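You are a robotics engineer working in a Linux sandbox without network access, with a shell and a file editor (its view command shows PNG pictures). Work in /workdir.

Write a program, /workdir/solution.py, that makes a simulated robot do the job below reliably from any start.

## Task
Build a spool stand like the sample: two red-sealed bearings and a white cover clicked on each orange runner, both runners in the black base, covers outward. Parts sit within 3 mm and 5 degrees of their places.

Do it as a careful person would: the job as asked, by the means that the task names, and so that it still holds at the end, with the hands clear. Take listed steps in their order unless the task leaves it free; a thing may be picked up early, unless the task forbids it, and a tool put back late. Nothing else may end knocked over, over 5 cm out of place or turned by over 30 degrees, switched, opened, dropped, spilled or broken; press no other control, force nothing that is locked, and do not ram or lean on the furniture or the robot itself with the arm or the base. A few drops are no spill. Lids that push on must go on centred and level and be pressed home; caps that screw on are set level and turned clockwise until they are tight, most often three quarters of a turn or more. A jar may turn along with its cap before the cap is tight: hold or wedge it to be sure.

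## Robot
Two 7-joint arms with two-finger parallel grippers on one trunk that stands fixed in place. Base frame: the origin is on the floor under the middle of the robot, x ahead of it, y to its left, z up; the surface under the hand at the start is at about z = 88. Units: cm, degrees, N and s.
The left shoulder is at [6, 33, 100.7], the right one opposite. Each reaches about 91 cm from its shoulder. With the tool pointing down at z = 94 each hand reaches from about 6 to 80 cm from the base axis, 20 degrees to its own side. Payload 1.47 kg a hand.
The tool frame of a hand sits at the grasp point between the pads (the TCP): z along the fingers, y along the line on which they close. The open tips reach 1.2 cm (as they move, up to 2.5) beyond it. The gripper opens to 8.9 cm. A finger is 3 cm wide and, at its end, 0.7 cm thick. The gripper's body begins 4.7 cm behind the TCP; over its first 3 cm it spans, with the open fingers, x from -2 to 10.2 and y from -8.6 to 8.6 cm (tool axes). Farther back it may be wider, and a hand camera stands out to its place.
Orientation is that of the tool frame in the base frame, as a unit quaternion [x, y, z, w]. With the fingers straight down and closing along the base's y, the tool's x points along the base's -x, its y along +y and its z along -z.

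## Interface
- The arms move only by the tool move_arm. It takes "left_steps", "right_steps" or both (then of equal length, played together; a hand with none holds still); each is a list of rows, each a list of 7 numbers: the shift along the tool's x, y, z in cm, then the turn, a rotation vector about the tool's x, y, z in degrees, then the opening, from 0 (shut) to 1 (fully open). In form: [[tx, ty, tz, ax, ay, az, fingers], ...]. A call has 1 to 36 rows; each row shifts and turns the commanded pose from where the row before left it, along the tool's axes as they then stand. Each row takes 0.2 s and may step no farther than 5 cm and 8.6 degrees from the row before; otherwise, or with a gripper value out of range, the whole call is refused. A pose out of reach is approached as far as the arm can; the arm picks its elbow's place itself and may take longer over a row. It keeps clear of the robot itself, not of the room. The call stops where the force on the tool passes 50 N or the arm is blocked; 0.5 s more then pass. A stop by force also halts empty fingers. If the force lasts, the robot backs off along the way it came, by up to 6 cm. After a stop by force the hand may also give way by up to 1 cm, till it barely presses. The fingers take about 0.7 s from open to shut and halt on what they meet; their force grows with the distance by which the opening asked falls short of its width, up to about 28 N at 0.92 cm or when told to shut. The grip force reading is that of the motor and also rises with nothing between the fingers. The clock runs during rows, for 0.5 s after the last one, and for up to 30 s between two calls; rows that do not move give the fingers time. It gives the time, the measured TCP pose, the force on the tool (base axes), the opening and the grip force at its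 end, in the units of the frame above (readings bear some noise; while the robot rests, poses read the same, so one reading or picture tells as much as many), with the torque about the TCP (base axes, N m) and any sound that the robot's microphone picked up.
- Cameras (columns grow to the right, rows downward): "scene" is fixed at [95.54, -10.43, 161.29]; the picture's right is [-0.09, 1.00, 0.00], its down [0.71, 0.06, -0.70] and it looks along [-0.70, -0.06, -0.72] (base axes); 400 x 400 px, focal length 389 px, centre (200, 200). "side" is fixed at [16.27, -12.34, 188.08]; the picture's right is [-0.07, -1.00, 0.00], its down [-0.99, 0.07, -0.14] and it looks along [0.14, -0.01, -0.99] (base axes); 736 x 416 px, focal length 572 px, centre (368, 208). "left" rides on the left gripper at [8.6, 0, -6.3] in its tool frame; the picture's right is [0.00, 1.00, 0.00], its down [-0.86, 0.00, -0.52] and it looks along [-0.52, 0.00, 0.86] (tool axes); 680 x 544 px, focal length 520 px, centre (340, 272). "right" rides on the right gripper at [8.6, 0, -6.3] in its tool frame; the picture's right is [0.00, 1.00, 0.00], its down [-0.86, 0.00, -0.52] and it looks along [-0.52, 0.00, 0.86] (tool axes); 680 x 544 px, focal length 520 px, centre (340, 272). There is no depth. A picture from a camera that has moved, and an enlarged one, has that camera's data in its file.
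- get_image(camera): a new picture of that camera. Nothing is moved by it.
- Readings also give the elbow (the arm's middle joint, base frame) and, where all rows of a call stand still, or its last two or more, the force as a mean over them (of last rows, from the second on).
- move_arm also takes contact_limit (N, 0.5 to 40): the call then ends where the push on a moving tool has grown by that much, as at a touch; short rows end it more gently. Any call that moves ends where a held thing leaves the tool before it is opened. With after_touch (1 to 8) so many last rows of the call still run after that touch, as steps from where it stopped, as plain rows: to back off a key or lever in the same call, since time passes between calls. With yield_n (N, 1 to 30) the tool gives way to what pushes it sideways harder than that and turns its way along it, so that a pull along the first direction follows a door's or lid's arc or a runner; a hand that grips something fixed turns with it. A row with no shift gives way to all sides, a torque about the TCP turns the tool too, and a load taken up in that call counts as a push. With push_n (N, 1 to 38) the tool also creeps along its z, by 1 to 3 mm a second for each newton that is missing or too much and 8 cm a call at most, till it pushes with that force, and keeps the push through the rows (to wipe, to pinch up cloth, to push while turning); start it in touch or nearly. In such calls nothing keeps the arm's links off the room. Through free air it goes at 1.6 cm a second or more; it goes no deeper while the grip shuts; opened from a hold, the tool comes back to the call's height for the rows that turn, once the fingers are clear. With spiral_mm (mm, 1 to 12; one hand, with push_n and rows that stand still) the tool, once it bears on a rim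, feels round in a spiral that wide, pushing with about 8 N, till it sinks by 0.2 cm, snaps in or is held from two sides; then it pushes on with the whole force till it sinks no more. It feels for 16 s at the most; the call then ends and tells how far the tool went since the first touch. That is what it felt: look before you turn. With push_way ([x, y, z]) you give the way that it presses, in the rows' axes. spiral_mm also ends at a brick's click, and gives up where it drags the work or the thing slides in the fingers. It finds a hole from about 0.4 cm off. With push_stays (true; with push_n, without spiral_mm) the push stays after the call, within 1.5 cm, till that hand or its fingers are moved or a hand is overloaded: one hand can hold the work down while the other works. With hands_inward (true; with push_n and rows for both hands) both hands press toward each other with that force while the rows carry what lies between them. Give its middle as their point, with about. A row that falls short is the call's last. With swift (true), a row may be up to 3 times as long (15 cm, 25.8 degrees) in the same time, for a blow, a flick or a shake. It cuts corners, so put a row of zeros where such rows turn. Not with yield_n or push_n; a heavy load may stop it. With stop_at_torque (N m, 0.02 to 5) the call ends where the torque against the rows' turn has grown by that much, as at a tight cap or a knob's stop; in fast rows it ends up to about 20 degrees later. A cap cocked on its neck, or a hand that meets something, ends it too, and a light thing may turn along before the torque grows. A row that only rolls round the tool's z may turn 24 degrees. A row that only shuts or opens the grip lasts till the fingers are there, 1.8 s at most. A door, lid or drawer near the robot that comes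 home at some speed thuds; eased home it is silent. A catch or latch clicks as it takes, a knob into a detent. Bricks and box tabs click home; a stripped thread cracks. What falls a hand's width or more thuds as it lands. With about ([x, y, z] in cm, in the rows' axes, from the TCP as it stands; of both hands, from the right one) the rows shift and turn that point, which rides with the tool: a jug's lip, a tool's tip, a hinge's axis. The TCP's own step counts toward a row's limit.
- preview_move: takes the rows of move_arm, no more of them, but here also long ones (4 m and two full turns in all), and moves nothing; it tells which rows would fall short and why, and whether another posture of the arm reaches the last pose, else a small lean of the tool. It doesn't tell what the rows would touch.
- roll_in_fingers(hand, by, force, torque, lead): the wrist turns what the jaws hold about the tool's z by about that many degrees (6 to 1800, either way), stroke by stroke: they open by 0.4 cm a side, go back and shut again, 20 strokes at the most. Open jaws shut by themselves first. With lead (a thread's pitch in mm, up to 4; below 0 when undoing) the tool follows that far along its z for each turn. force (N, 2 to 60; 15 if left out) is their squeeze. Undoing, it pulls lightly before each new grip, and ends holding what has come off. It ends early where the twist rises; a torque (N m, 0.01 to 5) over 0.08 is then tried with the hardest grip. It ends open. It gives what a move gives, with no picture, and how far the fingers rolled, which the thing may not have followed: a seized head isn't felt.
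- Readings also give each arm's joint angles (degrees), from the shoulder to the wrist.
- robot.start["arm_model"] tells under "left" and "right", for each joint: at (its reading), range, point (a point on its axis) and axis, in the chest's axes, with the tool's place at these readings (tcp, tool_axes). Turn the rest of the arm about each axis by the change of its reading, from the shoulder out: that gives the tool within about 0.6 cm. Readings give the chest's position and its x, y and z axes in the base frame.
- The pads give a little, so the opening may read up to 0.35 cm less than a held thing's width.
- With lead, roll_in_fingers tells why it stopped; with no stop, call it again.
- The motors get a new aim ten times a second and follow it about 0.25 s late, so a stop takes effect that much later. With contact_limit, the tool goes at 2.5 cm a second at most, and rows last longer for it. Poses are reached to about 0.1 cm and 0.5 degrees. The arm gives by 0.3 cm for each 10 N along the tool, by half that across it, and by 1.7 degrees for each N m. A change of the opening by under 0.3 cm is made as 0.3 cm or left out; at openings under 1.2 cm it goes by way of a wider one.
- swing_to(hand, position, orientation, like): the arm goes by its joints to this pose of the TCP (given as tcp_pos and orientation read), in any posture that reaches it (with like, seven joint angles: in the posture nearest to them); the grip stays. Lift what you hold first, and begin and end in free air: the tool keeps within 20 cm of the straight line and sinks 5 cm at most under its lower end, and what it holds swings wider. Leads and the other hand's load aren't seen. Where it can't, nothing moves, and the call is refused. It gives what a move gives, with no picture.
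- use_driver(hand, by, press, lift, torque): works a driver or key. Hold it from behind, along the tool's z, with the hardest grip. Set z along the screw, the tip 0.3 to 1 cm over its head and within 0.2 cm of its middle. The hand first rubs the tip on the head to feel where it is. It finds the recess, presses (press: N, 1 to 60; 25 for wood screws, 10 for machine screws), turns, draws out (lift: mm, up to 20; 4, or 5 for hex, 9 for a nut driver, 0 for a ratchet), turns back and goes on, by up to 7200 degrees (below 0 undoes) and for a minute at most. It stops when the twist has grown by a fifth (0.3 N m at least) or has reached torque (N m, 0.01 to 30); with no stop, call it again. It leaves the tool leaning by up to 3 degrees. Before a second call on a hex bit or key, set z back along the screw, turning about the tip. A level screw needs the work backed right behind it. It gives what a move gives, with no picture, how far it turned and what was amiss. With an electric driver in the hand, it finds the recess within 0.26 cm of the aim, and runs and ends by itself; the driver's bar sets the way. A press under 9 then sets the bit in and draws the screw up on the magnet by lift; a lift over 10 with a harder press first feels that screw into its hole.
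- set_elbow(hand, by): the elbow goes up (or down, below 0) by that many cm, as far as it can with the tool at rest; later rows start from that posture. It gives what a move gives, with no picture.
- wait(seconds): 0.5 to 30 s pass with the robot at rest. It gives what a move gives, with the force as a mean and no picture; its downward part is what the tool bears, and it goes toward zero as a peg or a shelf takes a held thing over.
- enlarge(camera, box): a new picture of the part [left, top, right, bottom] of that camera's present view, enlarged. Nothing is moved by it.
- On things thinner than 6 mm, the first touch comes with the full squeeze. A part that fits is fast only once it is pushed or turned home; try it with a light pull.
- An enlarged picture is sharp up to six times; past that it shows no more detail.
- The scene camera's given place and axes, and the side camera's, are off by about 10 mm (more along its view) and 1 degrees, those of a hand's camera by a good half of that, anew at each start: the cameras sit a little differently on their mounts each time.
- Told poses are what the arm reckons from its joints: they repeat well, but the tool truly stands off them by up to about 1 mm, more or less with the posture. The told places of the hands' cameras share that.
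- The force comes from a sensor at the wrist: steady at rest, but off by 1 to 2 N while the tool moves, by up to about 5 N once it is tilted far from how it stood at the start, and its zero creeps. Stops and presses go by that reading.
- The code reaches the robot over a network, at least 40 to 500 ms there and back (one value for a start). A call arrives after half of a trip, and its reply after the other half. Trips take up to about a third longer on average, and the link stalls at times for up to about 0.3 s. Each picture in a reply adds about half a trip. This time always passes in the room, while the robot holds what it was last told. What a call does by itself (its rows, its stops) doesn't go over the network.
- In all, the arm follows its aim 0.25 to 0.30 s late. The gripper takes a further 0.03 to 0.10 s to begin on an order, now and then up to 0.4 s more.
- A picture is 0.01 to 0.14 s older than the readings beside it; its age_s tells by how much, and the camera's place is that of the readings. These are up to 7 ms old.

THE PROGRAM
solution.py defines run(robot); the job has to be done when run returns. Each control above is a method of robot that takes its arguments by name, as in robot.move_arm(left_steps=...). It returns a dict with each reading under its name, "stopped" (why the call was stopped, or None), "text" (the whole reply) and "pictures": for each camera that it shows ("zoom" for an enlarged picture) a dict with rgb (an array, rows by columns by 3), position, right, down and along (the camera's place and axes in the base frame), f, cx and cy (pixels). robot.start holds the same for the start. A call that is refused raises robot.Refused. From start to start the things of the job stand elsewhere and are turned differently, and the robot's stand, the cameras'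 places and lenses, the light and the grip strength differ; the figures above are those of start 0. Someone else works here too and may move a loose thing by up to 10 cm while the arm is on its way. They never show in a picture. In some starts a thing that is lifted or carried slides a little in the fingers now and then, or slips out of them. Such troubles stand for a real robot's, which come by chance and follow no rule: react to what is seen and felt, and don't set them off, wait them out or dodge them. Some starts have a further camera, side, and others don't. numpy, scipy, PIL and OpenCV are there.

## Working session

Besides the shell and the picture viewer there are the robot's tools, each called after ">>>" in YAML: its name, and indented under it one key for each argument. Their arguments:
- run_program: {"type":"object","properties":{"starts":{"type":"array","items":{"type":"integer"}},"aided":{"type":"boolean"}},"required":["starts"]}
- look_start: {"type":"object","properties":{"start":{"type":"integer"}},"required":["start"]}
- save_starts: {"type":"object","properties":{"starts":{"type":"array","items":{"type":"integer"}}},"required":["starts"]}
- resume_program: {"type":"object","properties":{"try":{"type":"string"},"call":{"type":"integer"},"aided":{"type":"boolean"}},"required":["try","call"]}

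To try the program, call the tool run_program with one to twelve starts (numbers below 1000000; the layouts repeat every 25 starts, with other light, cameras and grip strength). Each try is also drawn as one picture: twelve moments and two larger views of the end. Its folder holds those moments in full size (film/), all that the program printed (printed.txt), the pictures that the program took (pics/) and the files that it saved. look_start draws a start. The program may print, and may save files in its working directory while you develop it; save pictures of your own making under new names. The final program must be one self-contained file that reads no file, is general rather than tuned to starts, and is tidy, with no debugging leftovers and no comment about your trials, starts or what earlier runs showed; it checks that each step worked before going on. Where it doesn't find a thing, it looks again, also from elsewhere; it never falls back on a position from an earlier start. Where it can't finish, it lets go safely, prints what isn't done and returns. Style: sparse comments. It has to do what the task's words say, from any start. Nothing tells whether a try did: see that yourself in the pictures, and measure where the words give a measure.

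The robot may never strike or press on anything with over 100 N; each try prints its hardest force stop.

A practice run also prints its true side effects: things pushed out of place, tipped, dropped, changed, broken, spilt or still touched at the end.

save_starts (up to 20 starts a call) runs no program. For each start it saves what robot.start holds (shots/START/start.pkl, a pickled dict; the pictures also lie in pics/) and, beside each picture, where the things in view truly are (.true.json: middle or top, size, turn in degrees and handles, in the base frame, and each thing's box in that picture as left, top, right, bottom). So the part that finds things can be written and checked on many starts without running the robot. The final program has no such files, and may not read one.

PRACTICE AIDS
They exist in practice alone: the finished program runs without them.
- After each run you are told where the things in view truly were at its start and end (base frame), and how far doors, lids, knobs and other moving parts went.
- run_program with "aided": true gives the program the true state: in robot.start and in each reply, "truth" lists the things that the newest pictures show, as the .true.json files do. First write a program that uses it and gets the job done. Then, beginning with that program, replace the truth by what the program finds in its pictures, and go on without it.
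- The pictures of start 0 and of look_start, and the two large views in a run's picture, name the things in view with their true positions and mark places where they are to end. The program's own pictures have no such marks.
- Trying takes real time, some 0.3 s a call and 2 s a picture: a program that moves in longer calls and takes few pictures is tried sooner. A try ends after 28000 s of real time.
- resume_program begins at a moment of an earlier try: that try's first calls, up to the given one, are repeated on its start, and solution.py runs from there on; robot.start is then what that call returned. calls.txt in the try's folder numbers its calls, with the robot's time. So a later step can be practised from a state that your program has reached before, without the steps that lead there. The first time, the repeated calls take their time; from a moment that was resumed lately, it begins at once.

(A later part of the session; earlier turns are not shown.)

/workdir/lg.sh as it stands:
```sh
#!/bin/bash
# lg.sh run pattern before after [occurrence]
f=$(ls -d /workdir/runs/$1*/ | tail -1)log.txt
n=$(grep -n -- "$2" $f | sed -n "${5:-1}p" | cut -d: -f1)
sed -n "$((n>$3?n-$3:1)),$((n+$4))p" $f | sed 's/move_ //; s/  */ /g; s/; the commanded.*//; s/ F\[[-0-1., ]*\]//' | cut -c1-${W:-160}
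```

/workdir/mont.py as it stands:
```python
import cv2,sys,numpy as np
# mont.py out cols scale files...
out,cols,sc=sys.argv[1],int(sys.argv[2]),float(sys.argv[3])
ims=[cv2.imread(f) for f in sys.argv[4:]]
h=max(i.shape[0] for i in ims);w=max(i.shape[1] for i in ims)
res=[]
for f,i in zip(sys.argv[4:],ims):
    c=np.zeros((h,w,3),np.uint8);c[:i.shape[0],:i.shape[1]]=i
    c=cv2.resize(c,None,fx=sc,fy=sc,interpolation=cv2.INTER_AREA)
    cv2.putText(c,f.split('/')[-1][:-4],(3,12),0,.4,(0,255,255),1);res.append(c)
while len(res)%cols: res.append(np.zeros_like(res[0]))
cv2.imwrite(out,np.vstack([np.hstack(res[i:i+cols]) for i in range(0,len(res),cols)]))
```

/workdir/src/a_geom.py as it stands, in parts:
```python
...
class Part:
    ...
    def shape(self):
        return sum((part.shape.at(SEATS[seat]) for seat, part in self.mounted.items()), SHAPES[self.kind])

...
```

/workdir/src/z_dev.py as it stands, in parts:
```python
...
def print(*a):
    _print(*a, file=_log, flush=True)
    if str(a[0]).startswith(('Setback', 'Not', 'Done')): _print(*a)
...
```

>>> run_program:
  starts: [0,1,3,6,8,9,10,11]
  aided: true

```text
start 0: the program ran to its end; ended at 306 s after 175 calls; force stops 0; side effects: none; picture: runs/014_start0/film.png
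truly, at the start (base frame, cm): stand base middle [40.3, -16.2, 88.7], turned 86.0 degrees; runner middle [29.6, -0.4, 89.1], turned -116.0 degrees; red-sealed bearing middle [31.6, -43.3, 88.3], turned 8.0 degrees; red-sealed bearing middle [27.3, 17.2, 88.3], turned 62.0 degrees; runner middle [44.8, 10.0, 89.1], turned -91.0 degrees; red-sealed bearing middle [37.9, -1.5, 88.3], turned -121.0 degrees; red-sealed bearing middle [29.1, -14.8, 88.3], turned 55.0 degrees; runner cover middle [28.6, -24.6, 88.5], turned 41.0 degrees; runner cover middle [54.6, -18.4, 88.5], turned -14.0 degrees; spares case latch middle [55.6, 17.0, 96.5], slid to 0.0 (shut 0.0, open 2.6); spares case lid middle [61.6, 12.7, 97.7], turned to -0.0 degrees (shut 0.0, open 96.0); sample stand middle [40.7, -47.0, 90.8], turned -110.0 degrees; spares case middle [61.4, 12.9, 92.4], turned -125.0 degrees; printer door middle [74.3, -2.1, 105.3], turned to 57.1 degrees (shut 0.0, open 100.0); black fan duct middle [71.6, -9.7, 90.2], turned -99.0 degrees; printed pulley middle [64.5, -31.2, 88.5], turned -90.0 degrees
truly, at the end (base frame, cm): stand base middle [40.3, -16.2, 88.7], turned 86.0 degrees; runner middle [33.4, 5.7, 89.1], turned -116.0 degrees; red-sealed bearing middle [31.6, -43.3, 88.3], turned 8.0 degrees; red-sealed bearing middle [33.1, 1.2, 89.2], turned 118.0 degrees; runner middle [41.1, -1.9, 89.1], turned 180.0 degrees; red-sealed bearing middle [36.7, 8.8, 89.2], turned -123.0 degrees; red-sealed bearing middle [45.3, -3.6, 89.2], turned 92.0 degrees; runner cover middle [28.6, -24.6, 88.5], turned 41.0 degrees; runner cover middle [33.9, 5.4, 90.2], turned -116.0 degrees; sample stand middle [40.7, -47.0, 90.8], turned -110.0 degrees; spares case latch middle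 [55.6, 17.0, 96.5], slid to 0.0 (shut 0.0, open 2.6); steel parts dish middle [63.5, 36.5, 90.1], turned -90.0 degrees; spares case lid middle [61.6, 12.7, 97.7], turned to -0.0 degrees (shut 0.0, open 96.0); printed pulley middle [64.5, -31.2, 88.5], turned -90.0 degrees; ball bearing middle [66.3, -40.4, 88.3], turned -90.0 degrees; spares case middle [61.4, 12.9, 92.4], turned -125.0 degrees
truly, parts that move: spares case latch slides from 0 (shut) to 26 (open) mm: 0 at the start, 0 to 0 on the way, 0 at the end; spares case lid turns from 0 (shut) to 96 (open) degrees: -0 at the start, -0 to -0 on the way, -0 at the end; printer door turns from 0 (shut) to 100 (open) degrees: 57.1 at the start, 57.1 to 57.1 on the way, 57.1 at the end; bit case lid turns from 0 (shut) to 110 (open) degrees: -0 at the start, -0 to -0 on the way, -0 at the end
Setback: no bearing can be brought to the runner.
Setback: no bearing can be brought to the runner.
Setback: no bearing can be brought to the runner.
Setback: no bearing can be brought to the runner.
Setback: no bearing can be brought to the runner.
Setback: no bearing can be brought to the runner.
Setback: no bearing can be brought to the runner.
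Setback: no bearing can be brought to the runner.
Setback: no bearing can be brought to the runner.
Setback: no bearing can be brought to the runner.
Setback: no bearing can be brought to the runner.
Not finished, as the work no longer gets on: 1 bearing(s) not mounted, 1 cover(s) not mounted, 2 runner(s) not mounted.
JUDGE [[22.35, 14.54], [12.51, 21.67], [24.24, 14.47, 20.97, 9.49]]
calls 174 cpu 42

start 1: the program ran to its end; ended at 542 s after 298 calls; force stops 0; side effects: none; picture: runs/014_start1/film.png
truly, at the start (base frame, cm): stand base middle [67.1, -10.5, 88.7], turned -150.0 degrees; runner middle [53.5, 0.9, 89.1], turned 64.0 degrees; red-sealed bearing middle [54.5, -9.3, 88.3], turned -112.0 degrees; red-sealed bearing middle [82.0, -1.3, 88.3], turned -41.0 degrees; runner middle [63.0, 7.6, 89.1], turned -88.0 degrees; red-sealed bearing middle [49.1, -15.2, 88.3], turned 158.0 degrees; red-sealed bearing middle [69.3, 8.0, 88.3], turned 156.0 degrees; runner cover middle [54.1, -27.1, 88.5], turned -105.0 degrees; runner cover middle [67.8, -28.0, 88.5], turned 33.0 degrees
truly, at the end (base frame, cm): stand base middle [67.2, -10.5, 88.7], turned -151.0 degrees; runner middle [68.2, -12.3, 90.8], turned 29.0 degrees; red-sealed bearing middle [64.6, -14.4, 92.4], turned -151.0 degrees; red-sealed bearing middle [62.5, -10.6, 92.4], turned -151.0 degrees; runner middle [66.2, -8.6, 90.8], turned -151.0 degrees; red-sealed bearing middle [71.9, -10.3, 92.4], turned -151.0 degrees; red-sealed bearing middle [69.8, -6.5, 92.4], turned 29.0 degrees; runner cover middle [68.7, -13.2, 91.3], turned 29.0 degrees; runner cover middle [65.7, -7.7, 91.3], turned -151.0 degrees; sample stand middle [60.9, -42.9, 90.8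], turned -119.0 degrees
truly, parts that move: spares case latch slides from 0 (shut) to 26 (open) mm: 0 at the start, 0 to 0 on the way, 0 at the end; spares case lid turns from 0 (shut) to 96 (open) degrees: -0 at the start, -0 to -0 on the way, -0 at the end; printer door turns from 0 (shut) to 100 (open) degrees: 57.1 at the start, 57.1 to 57.1 on the way, 57.1 at the end; lamp key slides from 0 (shut) to 2 (open) mm: -0 at the start, -0 to -0 on the way, -0 at the end
Setback: the right hand fell short.
JUDGE [[0.03, 0.11], [0.04, 0.1], [0.07, 0.09, 0.07, 0.1]]
calls 297 cpu 66

start 3: the program ran to its end; ended at 705 s after 351 calls; force stops 0; side effects: none; picture: runs/014_start3/film.png
truly, at the start (base frame, cm): stand base middle [70.1, -9.1, 88.7], turned -17.0 degrees; runner middle [55.2, -0.7, 89.1], turned 179.0 degrees; red-sealed bearing middle [49.2, -12.0, 88.3], turned 30.0 degrees; red-sealed bearing middle [76.6, -20.0, 88.3], turned 12.0 degrees; runner middle [65.6, 10.1, 89.1], turned -109.0 degrees; red-sealed bearing middle [53.2, 13.2, 88.3], turned -118.0 degrees; red-sealed bearing middle [56.0, -27.4, 88.3], turned 63.0 degrees; runner cover middle [72.4, -25.5, 88.5], turned -2.0 degrees; runner cover middle [62.7, -22.7, 88.5], turned -90.0 degrees
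truly, at the end (base frame, cm): stand base middle [63.0, -11.8, 88.7], turned -16.0 degrees; runner middle [62.4, -13.8, 90.8], turned -17.0 degrees; red-sealed bearing middle [66.4, -15.1, 92.4], turned 164.0 degrees; red-sealed bearing middle [59.6, -8.6, 92.4], turned -16.0 degrees; runner middle [63.6, -9.8, 90.8], turned 164.0 degrees; red-sealed bearing middle [58.4, -12.7, 92.4], turned -16.0 degrees; red-sealed bearing middle [67.6, -10.9, 92.4], turned -16.0 degrees; runner cover middle [63.9, -8.8, 91.3], turned 164.0 degrees; runner cover middle [62.1, -14.8, 91.3], turned -17.0 degrees; blue plug middle [54.7, 49.9, 88.5], turned -90.0 degrees
truly, parts that move: spares case latch slides from 0 (shut) to 26 (open) mm: 0 at the start, 0 to 0 on the way, 0 at the end; spares case lid turns from 0 (shut) to 96 (open) degrees: -0 at the start, -0 to -0 on the way, -0 at the end; printer door turns from 0 (shut) to 100 (open) degrees: 57.1 at the start, 57.1 to 57.1 on the way, 57.1 at the end; lamp key slides from 0 (shut) to 2 (open) mm: -0 at the start, -0 to -0 on the way, -0 at the end; black screwdriver trigger slides from 0 (shut) to 5 (open) mm: -0 at the start, -0 to -0 on the way, -0 at the end; bit case lid turns from 0 (shut) to 110 (open) degrees: -0 at the start, -0 to -0 on the way, -0 at the end
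Setback: the right hand missed a bearing.
Setback: a bearing has moved.
Setback: a bearing slipped out of the right hand.
Setback: a bearing slipped out of the right hand.
JUDGE [[0.05, 0.05], [0.06, 0.06], [0.11, 0.08, 0.07, 0.07]]
calls 350 cpu 76

start 6: the program ran to its end; ended at 563 s after 301 calls; force stops 0; side effects: none; picture: runs/014_start6/film.png
truly, at the start (base frame, cm): stand base middle [48.8, -8.1, 88.7], turned 157.0 degrees; runner middle [33.9, 13.6, 89.1], turned 83.0 degrees; red-sealed bearing middle [48.8, 23.1, 88.3], turned -154.0 degrees; red-sealed bearing middle [33.0, -18.1, 88.3], turned 36.0 degrees; runner middle [45.0, 10.5, 89.1], turned -106.0 degrees; red-sealed bearing middle [38.7, -29.1, 88.3], turned -3.0 degrees; red-sealed bearing middle [33.8, 1.8, 88.3], turned 3.0 degrees; runner cover middle [33.5, -8.9, 88.5], turned 43.0 degrees; runner cover middle [48.2, -23.4, 88.5], turned 27.0 degrees; spares case latch middle [60.6, 22.0, 96.5], slid to 0.0 (shut 0.0, open 2.6); sample stand middle [45.0, -39.5, 90.8], turned -110.0 degrees; spares case lid middle [66.6, 17.7, 97.7], turned to -0.0 degrees (shut 0.0, open 96.0); spares case middle [66.4, 17.9, 92.4], turned -125.0 degrees; printed pulley middle [69.5, -26.2, 88.5], turned -90.0 degrees
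truly, at the end (base frame, cm): stand base middle [48.9, -7.9, 88.7], turned 157.0 degrees; runner middle [49.7, -6.0, 90.8], turned 156.0 degrees; red-sealed bearing middle [45.9, -4.2, 92.4], turned 156.0 degrees; red-sealed bearing middle [44.2, -8.2, 92.4], turned -23.0 degrees; runner middle [48.1, -9.8, 90.8], turned -23.0 degrees; red-sealed bearing middle [51.9, -11.5, 92.4], turned -23.0 degrees; red-sealed bearing middle [53.6, -7.6, 92.4], turned 156.0 degrees; runner cover middle [50.2, -5.0, 91.3], turned 156.0 degrees; runner cover middle [47.7, -10.7, 91.3], turned -23.0 degrees; sample stand middle [45.0, -39.5, 90.8], turned -110.0 degrees; blue plug middle [34.6, 49.9, 88.5], turned -90.0 degrees; spares case latch middle [60.6, 22.0, 96.5], slid to 0.0 (shut 0.0, open 2.6); spares case lid middle [66.6, 17.7, 97.7], turned to -0.0 degrees (shut 0.0, open 96.0)
truly, parts that move: spares case latch slides from 0 (shut) to 26 (open) mm: 0 at the start, 0 to 0 on the way, 0 at the end; spares case lid turns from 0 (shut) to 96 (open) degrees: -0 at the start, -0 to -0 on the way, -0 at the end; printer door turns from 0 (shut) to 100 (open) degrees: 57.1 at the start, 57.1 to 57.1 on the way, 57.1 at the end
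Setback: the runner cannot be made out in the fingers.
JUDGE [[0.03, 0.03], [0.11, 0.07], [0.1, 0.06, 0.07, 0.06]]
calls 300 cpu 77

start 8: the program ran to its end; ended at 602 s after 328 calls; force stops 0; side effects: none; picture: runs/014_start8/film.png
truly, at the start (base frame, cm): stand base middle [68.3, -8.3, 88.7], turned -6.0 degrees; runner middle [55.9, 10.2, 89.1], turned -100.0 degrees; red-sealed bearing middle [55.6, -4.1, 88.3], turned 67.0 degrees; red-sealed bearing middle [65.5, -22.5, 88.3], turned -140.0 degrees; runner middle [69.4, 10.7, 89.1], turned -100.0 degrees; red-sealed bearing middle [68.5, -34.3, 88.3], turned -32.0 degrees; red-sealed bearing middle [55.0, -9.6, 88.3], turned 102.0 degrees; runner cover middle [56.6, -21.3, 88.5], turned -87.0 degrees; runner cover middle [76.1, -22.8, 88.5], turned -100.0 degrees
truly, at the end (base frame, cm): stand base middle [63.1, -13.8, 88.7], turned -5.0 degrees; runner middle [62.9, -15.9, 90.8], turned -5.0 degrees; red-sealed bearing middle [58.7, -15.6, 92.4], turned 175.0 degrees; red-sealed bearing middle [67.5, -12.0, 92.4], turned 175.0 degrees; runner middle [63.3, -11.8, 90.8], turned 175.0 degrees; red-sealed bearing middle [59.1, -11.3, 92.4], turned -5.0 degrees; red-sealed bearing middle [67.1, -16.3, 92.4], turned 175.0 degrees; runner cover middle [62.9, -16.9, 91.3], turned -5.0 degrees; runner cover middle [63.4, -10.7, 91.3], turned 175.0 degrees; sample stand middle [58.5, -39.8, 90.8], turned -116.0 degrees; blue plug middle [54.6, 49.9, 88.5], turned -90.0 degrees
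truly, parts that move: spares case latch slides from 0 (shut) to 26 (open) mm: 0 at the start, 0 to 0 on the way, 0 at the end; spares case lid turns from 0 (shut) to 96 (open) degrees: -0 at the start, -0 to -0 on the way, -0 at the end; printer door turns from 0 (shut) to 100 (open) degrees: 57.1 at the start, 57.1 to 57.1 on the way, 57.1 at the end; lamp key slides from 0 (shut) to 2 (open) mm: -0 at the start, -0 to -0 on the way, -0 at the end
Setback: the right hand fell short.
Setback: the left hand missed a runner.
Setback: a runner has moved.
JUDGE [[0.07, 0.06], [0.08, 0.05], [0.06, 0.06, 0.05, 0.05]]
calls 327 cpu 74

start 9: the program ran to its end; ended at 713 s after 417 calls; force stops 0; side effects: none; picture: runs/014_start9/film.png
truly, at the start (base frame, cm): stand base middle [51.2, -6.5, 88.7], turned 57.0 degrees; runner middle [35.4, 15.9, 89.1], turned 73.0 degrees; red-sealed bearing middle [37.4, -10.1, 88.3], turned 62.0 degrees; red-sealed bearing middle [38.7, -3.6, 88.3], turned -101.0 degrees; runner middle [47.6, 13.6, 89.1], turned -75.0 degrees; red-sealed bearing middle [38.0, 1.2, 88.3], turned 158.0 degrees; red-sealed bearing middle [57.0, -19.0, 88.3], turned 125.0 degrees; runner cover middle [34.2, -24.8, 88.5], turned -73.0 degrees; runner cover middle [45.4, -25.1, 88.5], turned 116.0 degrees; sample stand middle [47.1, -41.9, 90.8], turned -125.0 degrees; spares case latch middle [60.6, 22.0, 96.5], slid to 0.0 (shut 0.0, open 2.6); spares case lid middle [66.6, 17.7, 97.7], turned to -0.0 degrees (shut 0.0, open 96.0)
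truly, at the end (base frame, cm): stand base middle [51.3, -6.4, 88.7], turned 58.0 degrees; runner middle [49.6, -5.3, 90.8], turned -122.0 degrees; red-sealed bearing middle [50.9, -11.1, 92.4], turned 58.0 degrees; red-sealed bearing middle [47.2, -8.8, 92.4], turned 58.0 degrees; runner middle [53.0, -7.5, 90.8], turned 58.0 degrees; red-sealed bearing middle [51.7, -1.7, 92.4], turned 58.0 degrees; red-sealed bearing middle [55.3, -4.0, 92.4], turned -122.0 degrees; runner cover middle [48.7, -4.8, 91.3], turned -122.0 degrees; runner cover middle [53.9, -8.1, 91.3], turned 58.0 degrees; blue plug middle [34.6, 49.9, 88.5], turned -90.0 degrees; sample stand middle [47.1, -41.9, 90.8], turned -125.0 degrees; spares case latch middle [60.6, 22.0, 96.5], slid to 0.0 (shut 0.0, open 2.6); spares case lid middle [66.6, 17.7, 97.7], turned to -0.0 degrees (shut 0.0, open 96.0)
truly, parts that move: spares case latch slides from 0 (shut) to 26 (open) mm: 0 at the start, 0 to 0 on the way, 0 at the end; spares case lid turns from 0 (shut) to 96 (open) degrees: -0 at the start, -0 to -0 on the way, -0 at the end; printer door turns from 0 (shut) to 100 (open) degrees: 57.1 at the start, 57.1 to 57.1 on the way, 57.1 at the end; black screwdriver trigger slides from 0 (shut) to 5 (open) mm: -0 at the start, -0 to -0 on the way, -0 at the end
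Setback: a runner has moved.
Setback: a cover slipped out of the right hand.
Setback: the cover cannot be made out in the fingers.
Setback: a cover has moved.
JUDGE [[0.05, 0.05], [0.07, 0.08], [0.05, 0.07, 0.05, 0.08]]
calls 416 cpu 98

start 10: the program ran to its end; ended at 619 s after 322 calls; force stops 0; side effects: none; picture: runs/014_start10/film.png
truly, at the start (base frame, cm): stand base middle [68.0, -7.0, 88.7], turned -90.0 degrees; runner middle [79.9, -4.3, 89.1], turned 87.0 degrees; red-sealed bearing middle [70.1, -20.4, 88.3], turned 159.0 degrees; red-sealed bearing middle [64.1, 17.9, 88.3], turned -20.0 degrees; runner middle [57.8, 1.8, 89.1], turned -90.0 degrees; red-sealed bearing middle [57.0, -8.4, 88.3], turned -169.0 degrees; red-sealed bearing middle [52.5, -15.1, 88.3], turned -139.0 degrees; runner cover middle [53.6, -26.5, 88.5], turned -84.0 degrees; runner cover middle [62.3, -22.4, 88.5], turned 66.0 degrees
truly, at the end (base frame, cm): stand base middle [65.2, -17.8, 88.7], turned -90.0 degrees; runner middle [63.1, -17.8, 90.8], turned -90.0 degrees; red-sealed bearing middle [63.1, -13.6, 92.4], turned 90.0 degrees; red-sealed bearing middle [63.0, -22.0, 92.4], turned 90.0 degrees; runner middle [67.3, -17.8, 90.8], turned 90.0 degrees; red-sealed bearing middle [67.4, -22.0, 92.4], turned 90.0 degrees; red-sealed bearing middle [67.4, -13.6, 92.4], turned 90.0 degrees; runner cover middle [68.4, -17.8, 91.3], turned 90.0 degrees; runner cover middle [62.1, -17.8, 91.3], turned -90.0 degrees; blue plug middle [54.7, 49.9, 88.5], turned -90.0 degrees
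truly, parts that move: spares case latch slides from 0 (shut) to 26 (open) mm: 0 at the start, 0 to 0 on the way, 0 at the end; spares case lid turns from 0 (shut) to 96 (open) degrees: -0 at the start, -0 to -0 on the way, -0 at the end; printer door turns from 0 (shut) to 100 (open) degrees: 57.1 at the start, 57.1 to 57.1 on the way, 57.1 at the end; lamp key slides from 0 (shut) to 2 (open) mm: -0 at the start, -0 to -0 on the way, -0 at the end; bit case lid turns from 0 (shut) to 110 (open) degrees: -0 at the start, -0 to -0 on the way, -0 at the end
Setback: the right hand fell short.
Setback: the right hand met something on its way.
Setback: a base has moved.
JUDGE [[0.06, 0.06], [0.11, 0.04], [0.07, 0.07, 0.07, 0.07]]
calls 321 cpu 74

start 11: the program ran to its end; ended at 501 s after 281 calls; force stops 0; side effects: none; picture: runs/014_start11/film.png
truly, at the start (base frame, cm): stand base middle [65.3, -12.3, 88.7], turned -87.0 degrees; runner middle [49.3, 12.4, 89.1], turned 23.0 degrees; red-sealed bearing middle [60.3, 8.0, 88.3], turned -135.0 degrees; red-sealed bearing middle [65.5, 4.6, 88.3], turned -111.0 degrees; runner middle [50.6, -1.0, 89.1], turned -102.0 degrees; red-sealed bearing middle [52.3, -15.0, 88.3], turned 30.0 degrees; red-sealed bearing middle [74.2, -11.6, 88.3], turned -60.0 degrees; runner cover middle [50.5, -30.1, 88.5], turned 53.0 degrees; runner cover middle [66.8, -27.5, 88.5], turned 175.0 degrees
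truly, at the end (base frame, cm): stand base middle [65.5, -12.2, 88.7], turned -87.0 degrees; runner middle [63.4, -12.4, 90.8], turned -87.0 degrees; red-sealed bearing middle [63.1, -8.2, 92.4], turned 93.0 degrees; red-sealed bearing middle [67.9, -16.3, 92.4], turned -87.0 degrees; runner middle [67.6, -12.1, 90.8], turned 93.0 degrees; red-sealed bearing middle [63.6, -16.6, 92.4], turned -87.0 degrees; red-sealed bearing middle [67.4, -7.9, 92.4], turned -87.0 degrees; runner cover middle [62.4, -12.5, 91.3], turned -87.0 degrees; runner cover middle [68.6, -12.1, 91.3], turned 93.0 degrees; blue plug middle [49.7, 44.9, 88.5], turned -90.0 degrees; sample stand middle [58.9, -46.8, 90.8], turned -116.0 degrees
truly, parts that move: printer door turns from 0 (shut) to 100 (open) degrees: 57.1 at the start, 57.1 to 57.1 on the way, 57.1 at the end; spares case latch slides from 0 (shut) to 26 (open) mm: 0 at the start, 0 to 0 on the way, 0 at the end; spares case lid turns from 0 (shut) to 96 (open) degrees: -0 at the start, -0 to -0 on the way, -0 at the end; black screwdriver trigger slides from 0 (shut) to 5 (open) mm: -0 at the start, -0 to -0 on the way, -0 at the end; lamp key slides from 0 (shut) to 2 (open) mm: -0 at the start, -0 to -0 on the way, -0 at the end
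Setback: the right hand fell short.
JUDGE [[0.11, 0.06], [0.14, 0.07], [0.11, 0.06, 0.1, 0.06]]
calls 280 cpu 59
```

```bash
cd /workdir; for s in 1 8 10 11; do echo "== $s"; W=230 ./lg.sh 014_start$s "fell short" 6 3; done; echo; ./lg.sh 014_start6 "made out" 7 2; echo; ./lg.sh 014_start9 "slipped" 6 40
```

```text
== 1
 sits axle 2 None s0.00 n0 d[ 0. -0. 0.]0.0 s0.00 n0 d[ 0. -0. 0.]0.0
 #110 203.1 r (48.19,12.04,100.35 y22.5 t179.7) F[0.1, 0.2, -0.1] w0.0 j7=24 e-19,123 
 #111 204.2 r (49.02,13.30,94.44 y22.4 t180.0) F[0.1, 0.1, 0.8] w0.0 j7=25 e-18,122 
 #112 206.7 r (49.01,13.34,93.28 y22.5 t179.7) F[0.0, -0.4, 0.6] w0.0 j7=25 e-18,122 4 TOUCH 
 #113 208.9 r (49.17,13.56,93.07 y22.6 t178.9) F[-6.0, -6.5, 31.9] w0.0 j7=25 e-18,122 32 {'heard': 'snap'}
 #114 209.7 r (48.80,13.07,93.62 y22.6 t178.9) F[0.2, 0.6, -0.7] w0.0 j7=25 e-18,122 
Setback: the right hand fell short.
 #115 210.5 r (48.81,13.08,95.05 y22.6 t178.9) F[0.1, 0.3, -0.4] w0.0 j7=25 e-18,122 
> click_cover runner(49.78,11.32,88.21 y22.5 t0.0)
 #116 212.1 r (49.46,9.47,100.46 y22.6 t178.9) F[0.3, 0.0, 0.1] w0.0 j7=22 e-20,124 
== 8
 sits axle 2 None s0.00 n0 d[0. 0. 0.]0.0 s0.00 n0 d[0. 0. 0.]0.0
 #108 204.8 r (55.76,8.95,100.31 y80.0 t179.8) F[-0.3, 0.0, 0.1] w0.0 j7=-31 e-21,119 
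 #109 205.8 r (56.89,9.87,94.33 y80.0 t179.8) F[-0.2, -0.6, 0.2] w0.0 j7=-30 e-21,118 
 #110 208.7 r (56.86,9.92,93.26 y80.0 t179.8) F[-0.1, -0.6, 0.6] w0.0 j7=-30 e-21,117 4 TOUCH 
 #111 211.0 r (56.98,10.07,93.09 y79.9 t179.1) F[-5.8, -6.6, 31.9] w0.0 j7=-30 e-21,118 32 {'heard': 'snap'}
 #112 211.8 r (56.70,9.86,93.61 y79.9 t179.2) F[0.0, -0.3, -0.4] w0.0 j7=-30 e-21,118 
Setback: the right hand fell short.
 #113 212.7 r (56.72,9.82,95.01 y79.9 t179.2) F[0.1, -0.4, -0.7] w0.0 j7=-31 e-20,118 
> click_cover runner(54.72,10.36,88.18 y-100.0 t0.0)
 #114 214.3 r (52.98,9.50,100.39 y79.9 t179.2) F[-0.2, -0.4, -0.2] w0.0 j7=-29 e-22,121 
== 10
 sits axle 2 True s0.81 n17 d[ 0.01 0.03 -0. ]0.0
 #123 235.8 r (54.03,2.13,100.26 y-1.3 t179.6) F[0.2, 0.0, -0.5] w0.0 j7=41 e-24,125 
 #124 237.1 r (56.07,2.10,94.28 y-1.3 t179.7) F[0.5, -0.1, -0.8] w0.0 j7=40 e-24,124 
 #125 240.0 r (56.11,2.12,93.30 y-1.3 t179.7) F[0.0, 0.0, 0.6] w0.0 j7=40 e-24,124 4 TOUCH 
 #126 242.4 r (56.42,2.37,93.10 y-1.3 t178.7) F[-5.4, -4.3, 31.6] w0.0 j7=40 e-24,124 32 {'heard': 'snap'}
 #127 243.4 r (55.86,1.84,93.76 y-1.3 t178.3) F[0.9, 0.4, -0.1] w0.0 j7=40 e-24,123 
Setback: the right hand fell short.
 #128 244.4 r (55.81,1.79,95.06 y-1.3 t178.5) F[0.2, 0.4, -1.0] w0.0 j7=40 e-24,124 
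> click_cover runner(53.93,2.12,88.23 y-91.3 t0.0)
 #129 246.1 r (52.22,2.33,100.31 y-1.3 t178.5) F[0.3, 0.1, -0.1] w0.0 j7=42 e-25,126 
== 11
 sits axle 2 None s0.00 n0 d[ 0. -0. 0.]0.0 s0.00 n0 d[ 0. -0. 0.]0.0
 #110 203.1 r (48.19,12.04,100.35 y22.5 t179.7) F[0.1, 0.2, -0.1] w0.0 j7=24 e-19,123 
 #111 204.2 r (49.02,13.30,94.44 y22.4 t180.0) F[0.1, 0.1, 0.8] w0.0 j7=25 e-18,122 
 #112 206.7 r (49.01,13.34,93.28 y22.5 t179.7) F[0.0, -0.4, 0.6] w0.0 j7=25 e-18,122 4 TOUCH 
 #113 208.9 r (49.17,13.56,93.07 y22.6 t178.9) F[-6.0, -6.5, 31.9] w0.0 j7=25 e-18,122 32 {'heard': 'snap'}
 #114 209.7 r (48.80,13.07,93.62 y22.6 t178.9) F[0.2, 0.6, -0.7] w0.0 j7=25 e-18,122 
Setback: the right hand fell short.
 #115 210.5 r (48.81,13.08,95.05 y22.6 t178.9) F[0.1, 0.3, -0.4] w0.0 j7=25 e-18,122 
> click_cover runner(49.78,11.32,88.21 y22.5 t0.0)
 #116 212.1 r (49.46,9.47,100.46 y22.6 t178.9) F[0.3, 0.0, 0.1] w0.0 j7=22 e-20,124 

 fit#214 measure_hold (50.07,-0.05,95.63 y179.3 t45.8) d[ 0.01 -0.25 0.1 ][ 0.07 -0.26 -0.87] s0.65 n101
 fit#214 measure_hold (50.07,-0.05,95.63 y179.3 t45.7) d[-0.79 -0.26 0.1 ][ 0.04 -0.29 -0.86] s0.65 n101
> mount R base(48.82,-8.10,88.00 y157.0 t0.0) slot 1
 #215 386.7 r (47.10,-16.70,101.73 y-22.8 t179.2) F[0.2, 0.1, -0.5] w2.71 j7=42 e-31,130 
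 fit#216 sight (48.74,-7.96,87.94 y156.6 t0.0) d[ 0.13 -0.1 -0.06][ 0. 0. -0.38] s0.85 n479
 fit#217 measure_hold (45.90,-17.51,97.91 y156.8 t89.9) d[0.03 0.03 0.02][ 0.03 -0.08 0.01] s0.44 n69
 fit#217 measure_hold (45.82,-17.66,97.90 y158.0 t91.1) d[-0.76 0.01 -0.15][1.25 1.12 0.3 ] s0.45 n73
Setback: the runner cannot be made out in the fingers.
> put_aside R
> put_down R (42.99,-16.03,88.84 y156.9 t50.0)

 #206 334.5 r (45.46,-25.12,90.52 y115.9 t179.9) F[0.4, -1.0, 0.3] w4.76 j7=-107 e-32,130 7 
 #207 335.4 r (45.46,-25.12,90.54 y115.9 t179.9) F[-0.4, -0.8, 1.0] w3.68 j7=-107 e-32,130 
 #208 336.6 r (45.48,-25.18,93.03 y115.9 t179.9) F[0.2, -0.8, -0.3] w3.68 j7=-107 e-32,130 
> mount R runner(42.18,3.35,87.99 y-44.0 t0.0) cover 
 #209 337.4 r (45.54,-25.13,93.96 y115.9 t179.9) F[0.3, -0.8, -0.4] w3.68 j7=-107 e-32,130 
 #210 339.8 r (42.56,-14.02,96.88 y39.6 t179.8) F[0.1, -1.2, 0.1] w2.44 j7=-19 e-30,130 stopped in row 10 (right hand): the held thing left the tool
Setback: a cover slipped out of the right hand.
> find cover(42.56,-14.02,88.00 y39.6 t0.0)
 #211 341.2 r (42.58,-14.04,96.88 y39.6 t179.8) F[0.2, -1.0, 0.2] w8.84 j7=-19 e-30,130 
> search R cover(42.56,-14.02,88.00 y39.6 t0.0)
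 #212 343.6 r (37.23,-12.55,114.18 y0.2 t149.1) F[-0.4, -0.6, -0.2] w8.84 j7=17 e-27,122 
 #214 346.4 r (42.40,-16.31,99.39 y30.2 t179.9) w8.84 j7=-13 e-30,130 
 fit#215 sight (44.95,-16.86,88.83 y-125.5 t179.2) d[0.02 0.04 0. ][5.06 0.96 0.12] s0.91 n188
 fit#215 sight (44.97,-16.86,88.83 y-125.5 t180.0) d[-0.01 -0. 0.31][ 0. -0. 0.04] s0.90 n203
> turn_over cover(44.97,-16.86,88.83 y-125.5 t180.0)
> pick R cover(44.97,-16.86,88.83 y-125.5 t180.0) grip(w3.68 lean0 x4.2)
 #216 354.7 r (42.39,-16.30,99.40 y30.2 t179.9) F[-0.2, -0.9, -0.1] w5.96 j7=-13 e-30,130 
 #217 356.5 r (42.78,-16.76,99.24 y54.3 t179.9) F[-0.1, -0.9, -0.1] w5.96 j7=-37 e-30,130 
 fit#218 sight (44.96,-16.85,88.81 y-125.5 t180.0) d[0. 0.01 0.01][ 0. 0. -0.04] s0.91 n270
 #219 357.7 r (42.77,-16.76,99.24 y54.3 t179.9) F[0.0, -0.9, -0.1] w4.76 j7=-37 e-30,130 
 #220 358.6 r (41.02,-19.17,95.21 y54.3 t179.7) F[0.1, -1.1, 0.2] w4.76 j7=-40 e-30,130 
 #221 361.6 r (41.03,-19.22,90.33 y54.7 t180.0) F[-1.2, -1.4, 5.2] w4.76 j7=-40 e-30,130 7 
 #222 362.8 r (41.09,-19.14,90.46 y54.7 t179.9) F[-2.8, -1.8, 8.0] w3.68 j7=-39 e-30,130 
 #223 363.9 r (41.00,-19.16,92.64 y54.7 t180.0) F[-0.1, -1.1, -0.4] w3.68 j7=-41 e-30,130 
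> hand_over R L (42.00,-4.00,95.50 y180.0 t135.0) (-0.70,4.85,0.40 y180.0 t90.0) 
 fit#224 measure_hold (44.96,-16.83,90.93 y-125.2 t179.5) d[ 0.01 -0.04 0.35][-0.41 0.24 -0.14] s0.97 n164
 #225 365.0 r (41.04,-19.26,93.95 y54.7 t180.0) F[0.2, -0.9, -0.1] w3.68 j7=-41 e-30,130 
 #226 367.8 r (37.87,-3.85,98.04 y-0.3 t135.4) F[-0.3, -0.4, -0.2] w3.68 j7=-14 e-31,130 
 fit#227 measure_hold (41.60,-3.92,95.50 y-179.9 t134.6) d[0.46 0.06 0.06][-0.42 0.45 0.31] s0.45 n78
 fit#227 measure_hold (43.50,-3.92,95.49 y179.5 t135.2) d[-2.24 0.05 0.07][ 0.16 -0.55 0.19] s0.51 n91
 #228 370.0 l (29.99,34.99,113.99 y-0.0 t179.6) F[0.7, 0.2, -0.5] w2.88 j7=6 e38,125 
 #229 373.0 l (44.26,5.54,104.11 y-0.2 t135.1) F[1.7, -0.2, 0.4] w2.88 j7=-6 e35,130 
 fit#230 measure_hold (43.52,-3.95,95.51 y179.5 t135.3) d[-0. 0. -0.01][ 0.04 0.01 -0.03] s0.50 n90
 fit#230 measure_hold (43.52,-3.95,95.51 y179.5 t135.3) d[-0.81 0. -0. ][ 0.08 0.03 -0.03] s0.50 n90
 fit#231 hand_over (43.51,-4.53,95.56 y179.5 t135.7) d[-0. -0.38 -0.45][0.41 0.02 0. ] s0.25 n35
 #232 374.6 l (44.28,2.93,101.83 y-0.7 t135.0) F[2.2, -0.6, 0.8] w2.88 j7=-8 e34,130 
 #233 377.2 l (44.22,-0.22,98.58 y-0.5 t135.0) F[1.7, -0.3, 0.4] w2.88 j7=-11 e32,130 7 
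 #234 378.1 l (44.22,-0.23,98.70 y-0.5 t134.4) F[1.9, -0.3, 1.4] w0.8 j7=-11 e32,130 
 #235 379.1 r (37.87,-3.77,98.10 y-0.1 t135.4) F[0.0, -0.7, 0.1] w5.28 j7=-14 e-31,130 
 #236 380.9 r (37.79,-9.44,103.66 y-0.3 t135.4) F[0.0, -0.3, -0.4] w5.28 j7=-12 e-31,129 
 #237 383.3 r (30.02,-34.96,114.06 y0.1 t179.6) F[0.1, -0.7, -0.1] w5.28 j7=-11 e-28,126 
 fit#238 measure_hold (43.50,-3.97,95.54 y179.5 t135.5) d[0. 0. 0.][-0. -0. 0.] s0.00 n0
 fit#238 measure_hold (42.70,-3.96,95.54 y179.5 t135.5) d[-0. 0. 0.][-0. -0. 0.] s0.00 n0
Setback: the cover cannot be made out in the fingers.
> put_aside L
> put_down L (39.54,-1.47,88.06 y134.5 t50.0)
 #239 387.1 l (38.02,-3.98,94.58 y-45.5 t140.3) F[0.0, -0.1, -0.3] w0.8 j7=38 e23,128 
```

```bash
cd /workdir && python3 - <<'E'
import cv2,numpy as np
f=cv2.imread('runs/014_start0/floor.png'); print(f.shape)
a=cv2.resize(f,None,fx=1.6,fy=1.6,interpolation=cv2.INTER_NEAREST)
import glob
p=sorted(glob.glob('runs/014_start0/pics/*right.png'))[:3]; print(p)
b=cv2.imread(p[1]); c=np.zeros((a.shape[0],b.shape[1],3),np.uint8); c[:b.shape[0]]=b
cv2.imwrite('v/m.png',np.hstack([a,c]))
E
```

```text
(420, 520, 3)
['runs/014_start0/pics/000_right.png', 'runs/014_start0/pics/005_right.png', 'runs/014_start0/pics/007_right.png']
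```

View /workdir/v/m.png

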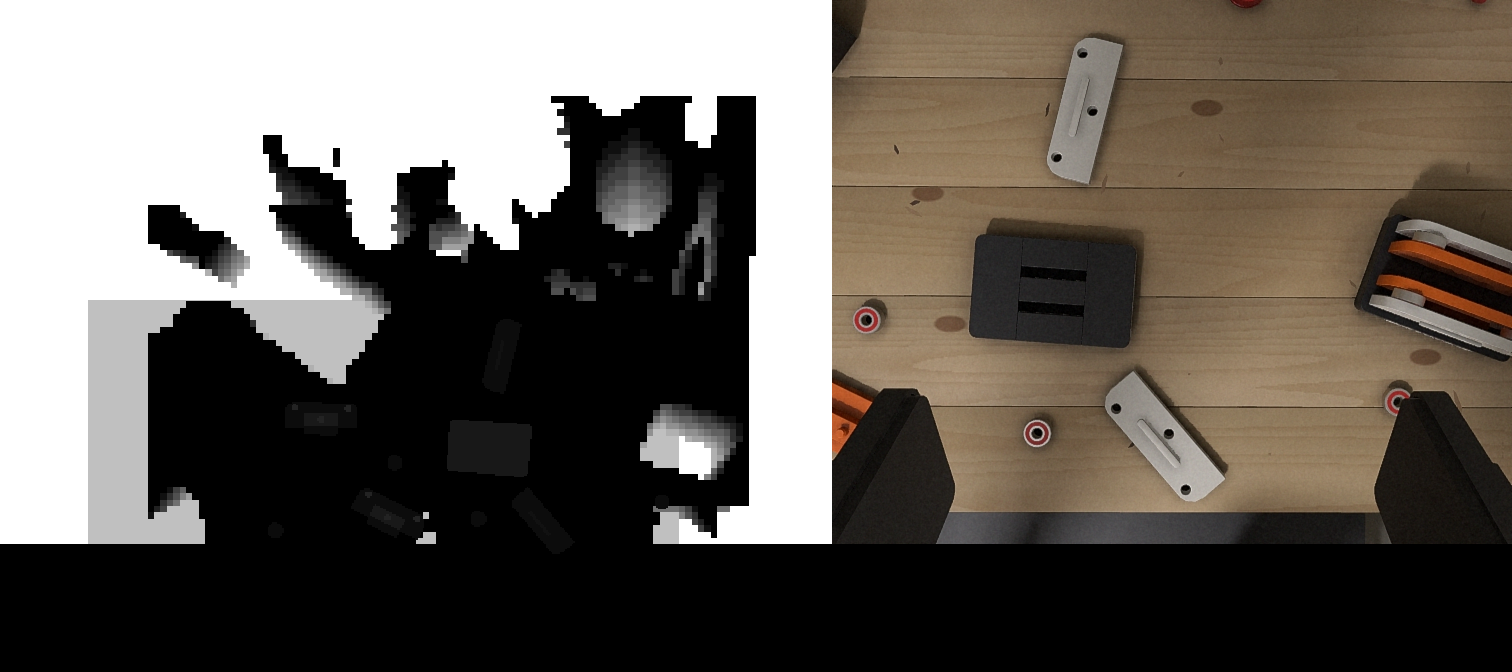

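```bash
cd /workdir && python3 mont.py v/m.png 3 0.8 runs/014_start9/fit0224.jpg runs/014_start9/fit0227.jpg runs/014_start9/fit0231.jpg runs/014_start9/fit0238.jpg runs/014_start6/fit0217.jpg runs/014_start6/fit0214.jpg; grep -h measure_hold runs/014_start*/log.txt | grep -o "s0\.[0-9]*\|s1.00" | sort | uniq -c | awk '{printf "%s:%s ",$2,$1}'
```

```text
s0.00:2 s0.44:1 s0.45:3 s0.46:1 s0.47:2 s0.48:1 s0.49:2 s0.50:3 s0.51:2 s0.53:1 s0.57:3 s0.58:2 s0.59:5 s0.61:8 s0.62:6 s0.63:6 s0.64:8 s0.65:9 s0.66:7 s0.67:10 s0.68:1 s0.69:9 s0.70:5 s0.71:3 s0.72:2 s0.73:4 s0.74:4 s0.75:4 s0.76:2 s0.77:2 s0.78:9 s0.79:6 s0.80:4 s0.81:5 s0.82:4 s0.83:3 s0.84:3 s0.85:4 s0.86:6 s0.87:4 s0.88:1 s0.89:3 s0.90:4 s0.91:3 s0.92:2 s0.93:3 s0.94:4 s0.95:4 s0.96:2 s0.97:4 s0.99:2 s1.00:60 
```

View /workdir/v/m.png

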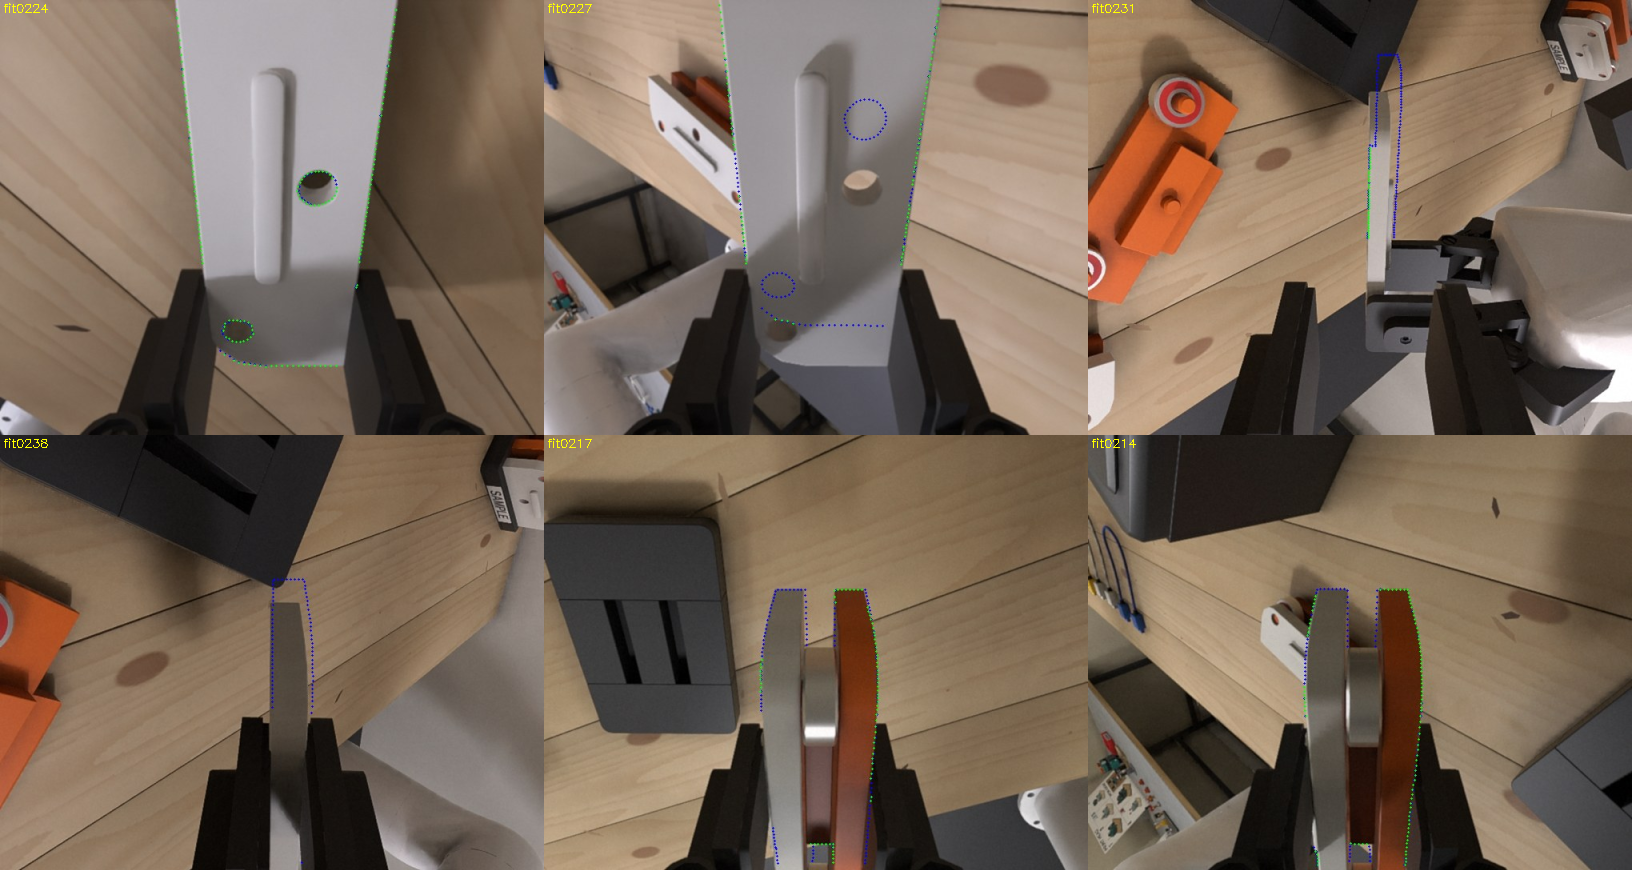

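```bash
cd /workdir && ./lg.sh 014_start9 "made out" 0 60 | grep -v "^ #" | cut -c1-150 | head -40; grep -h "table" runs/014_start*/log.txt | awk '{printf "%s ",$NF}'
```

```text
Setback: the cover cannot be made out in the fingers.
> put_aside L
> put_down L (39.54,-1.47,88.06 y134.5 t50.0)
> find cover(39.54,-1.47,88.06 y134.5 t50.0)
> search R cover(39.54,-1.47,88.06 y134.5 t50.0)
 fit#249 sight (39.09,0.28,88.85 y-43.0 t174.0) d[ 0.01 -0.02 0.06][2.26 1.76 0.53] s0.93 n216
 fit#249 sight (38.98,0.17,88.96 y-42.8 t180.0) d[-0.01 0.11 0.18][ 0. 0. -0.2] s0.71 n260
> turn_over cover(38.98,0.17,88.96 y-42.8 t180.0)
> pick R cover(38.98,0.17,88.96 y-42.8 t180.0) grip(w3.68 lean0 x-4.2)
 fit#252 sight (39.03,0.30,89.04 y-42.6 t180.0) d[-0.05 -0.13 -0.09][-0. 0. -0.12] s0.72 n214
> hand_over R L (50.00,8.00,95.50 y155.0 t135.0) (0.70,4.85,0.40 y0.0 t90.0) 
 fit#258 measure_hold (39.17,0.21,91.26 y-43.1 t173.0) d[ 0.12 -0.04 0.28][-6.83 0.07 0.59] s0.87 n97
 fit#261 measure_hold (50.02,8.03,95.44 y155.6 t133.5) d[-0.04 0.03 0.04][-1.31 0.31 -0.26] s0.64 n121
 fit#261 measure_hold (49.31,8.35,95.44 y156.0 t133.0) d[-0.07 0.03 0.03][-1.8 0.86 -0.2 ] s0.61 n59
 fit#264 measure_hold (50.01,8.02,95.44 y155.7 t133.5) d[0.03 0.01 0.01][-0.03 0.01 0.01] s0.62 n119
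 fit#264 measure_hold (49.28,8.33,95.47 y156.4 t132.6) d[ 0.02 0.01 -0.03][-0.91 1.15 0.19] s0.61 n59
 fit#265 hand_over (50.10,7.96,95.51 y155.1 t133.4) d[-0.1 0.03 -0.06][-0.04 -0.89 0.02] s0.74 n106
 fit#272 measure_hold (50.03,7.81,95.37 y155.2 t133.6) d[-0.02 -0.17 -0.07][ 0.03 -0.22 -0.57] s0.89 n81
> hand_over L R (42.00,-4.00,95.50 y0.0 t45.0) (-4.20,1.84,2.46 y-0.0 t180.0) 
 fit#273 measure_hold (50.03,7.79,95.36 y155.1 t133.6) d[-0.01 -0.02 -0. ][ 0.04 -0.05 0.05] s0.89 n81
 fit#277 measure_hold (42.20,-4.05,95.47 y-0.3 t44.9) d[ 0.17 -0.06 0.07][-0.1 0. -0.61] s0.49 n43
 fit#277 measure_hold (42.15,-4.15,95.32 y0.5 t45.1) d[ 0.92 -0.23 0.03][ 0.1 -0.3 0.9] s0.53 n45
 fit#280 measure_hold (42.23,-4.14,95.37 y0.5 t45.1) d[0.07 0.03 0.02][-0.08 0.31 -0.35] s0.48 n42
 fit#280 measure_hold (42.17,-4.13,95.38 y-0.2 t45.2) d[0.81 0.05 0.02][ 0.01 0.33 -1.34] s0.51 n44
 fit#281 hand_over (42.33,-4.00,95.33 y1.9 t45.1) d[ 0.16 0.06 -0.13][0. 0.44 2.52] s0.88 n165
88.003 88.047 88.037 88.024 88.064 88.097 88.064 88.071 88.082 87.933 88.051 88.057 88.024 88.026 88.057 88.036 
```

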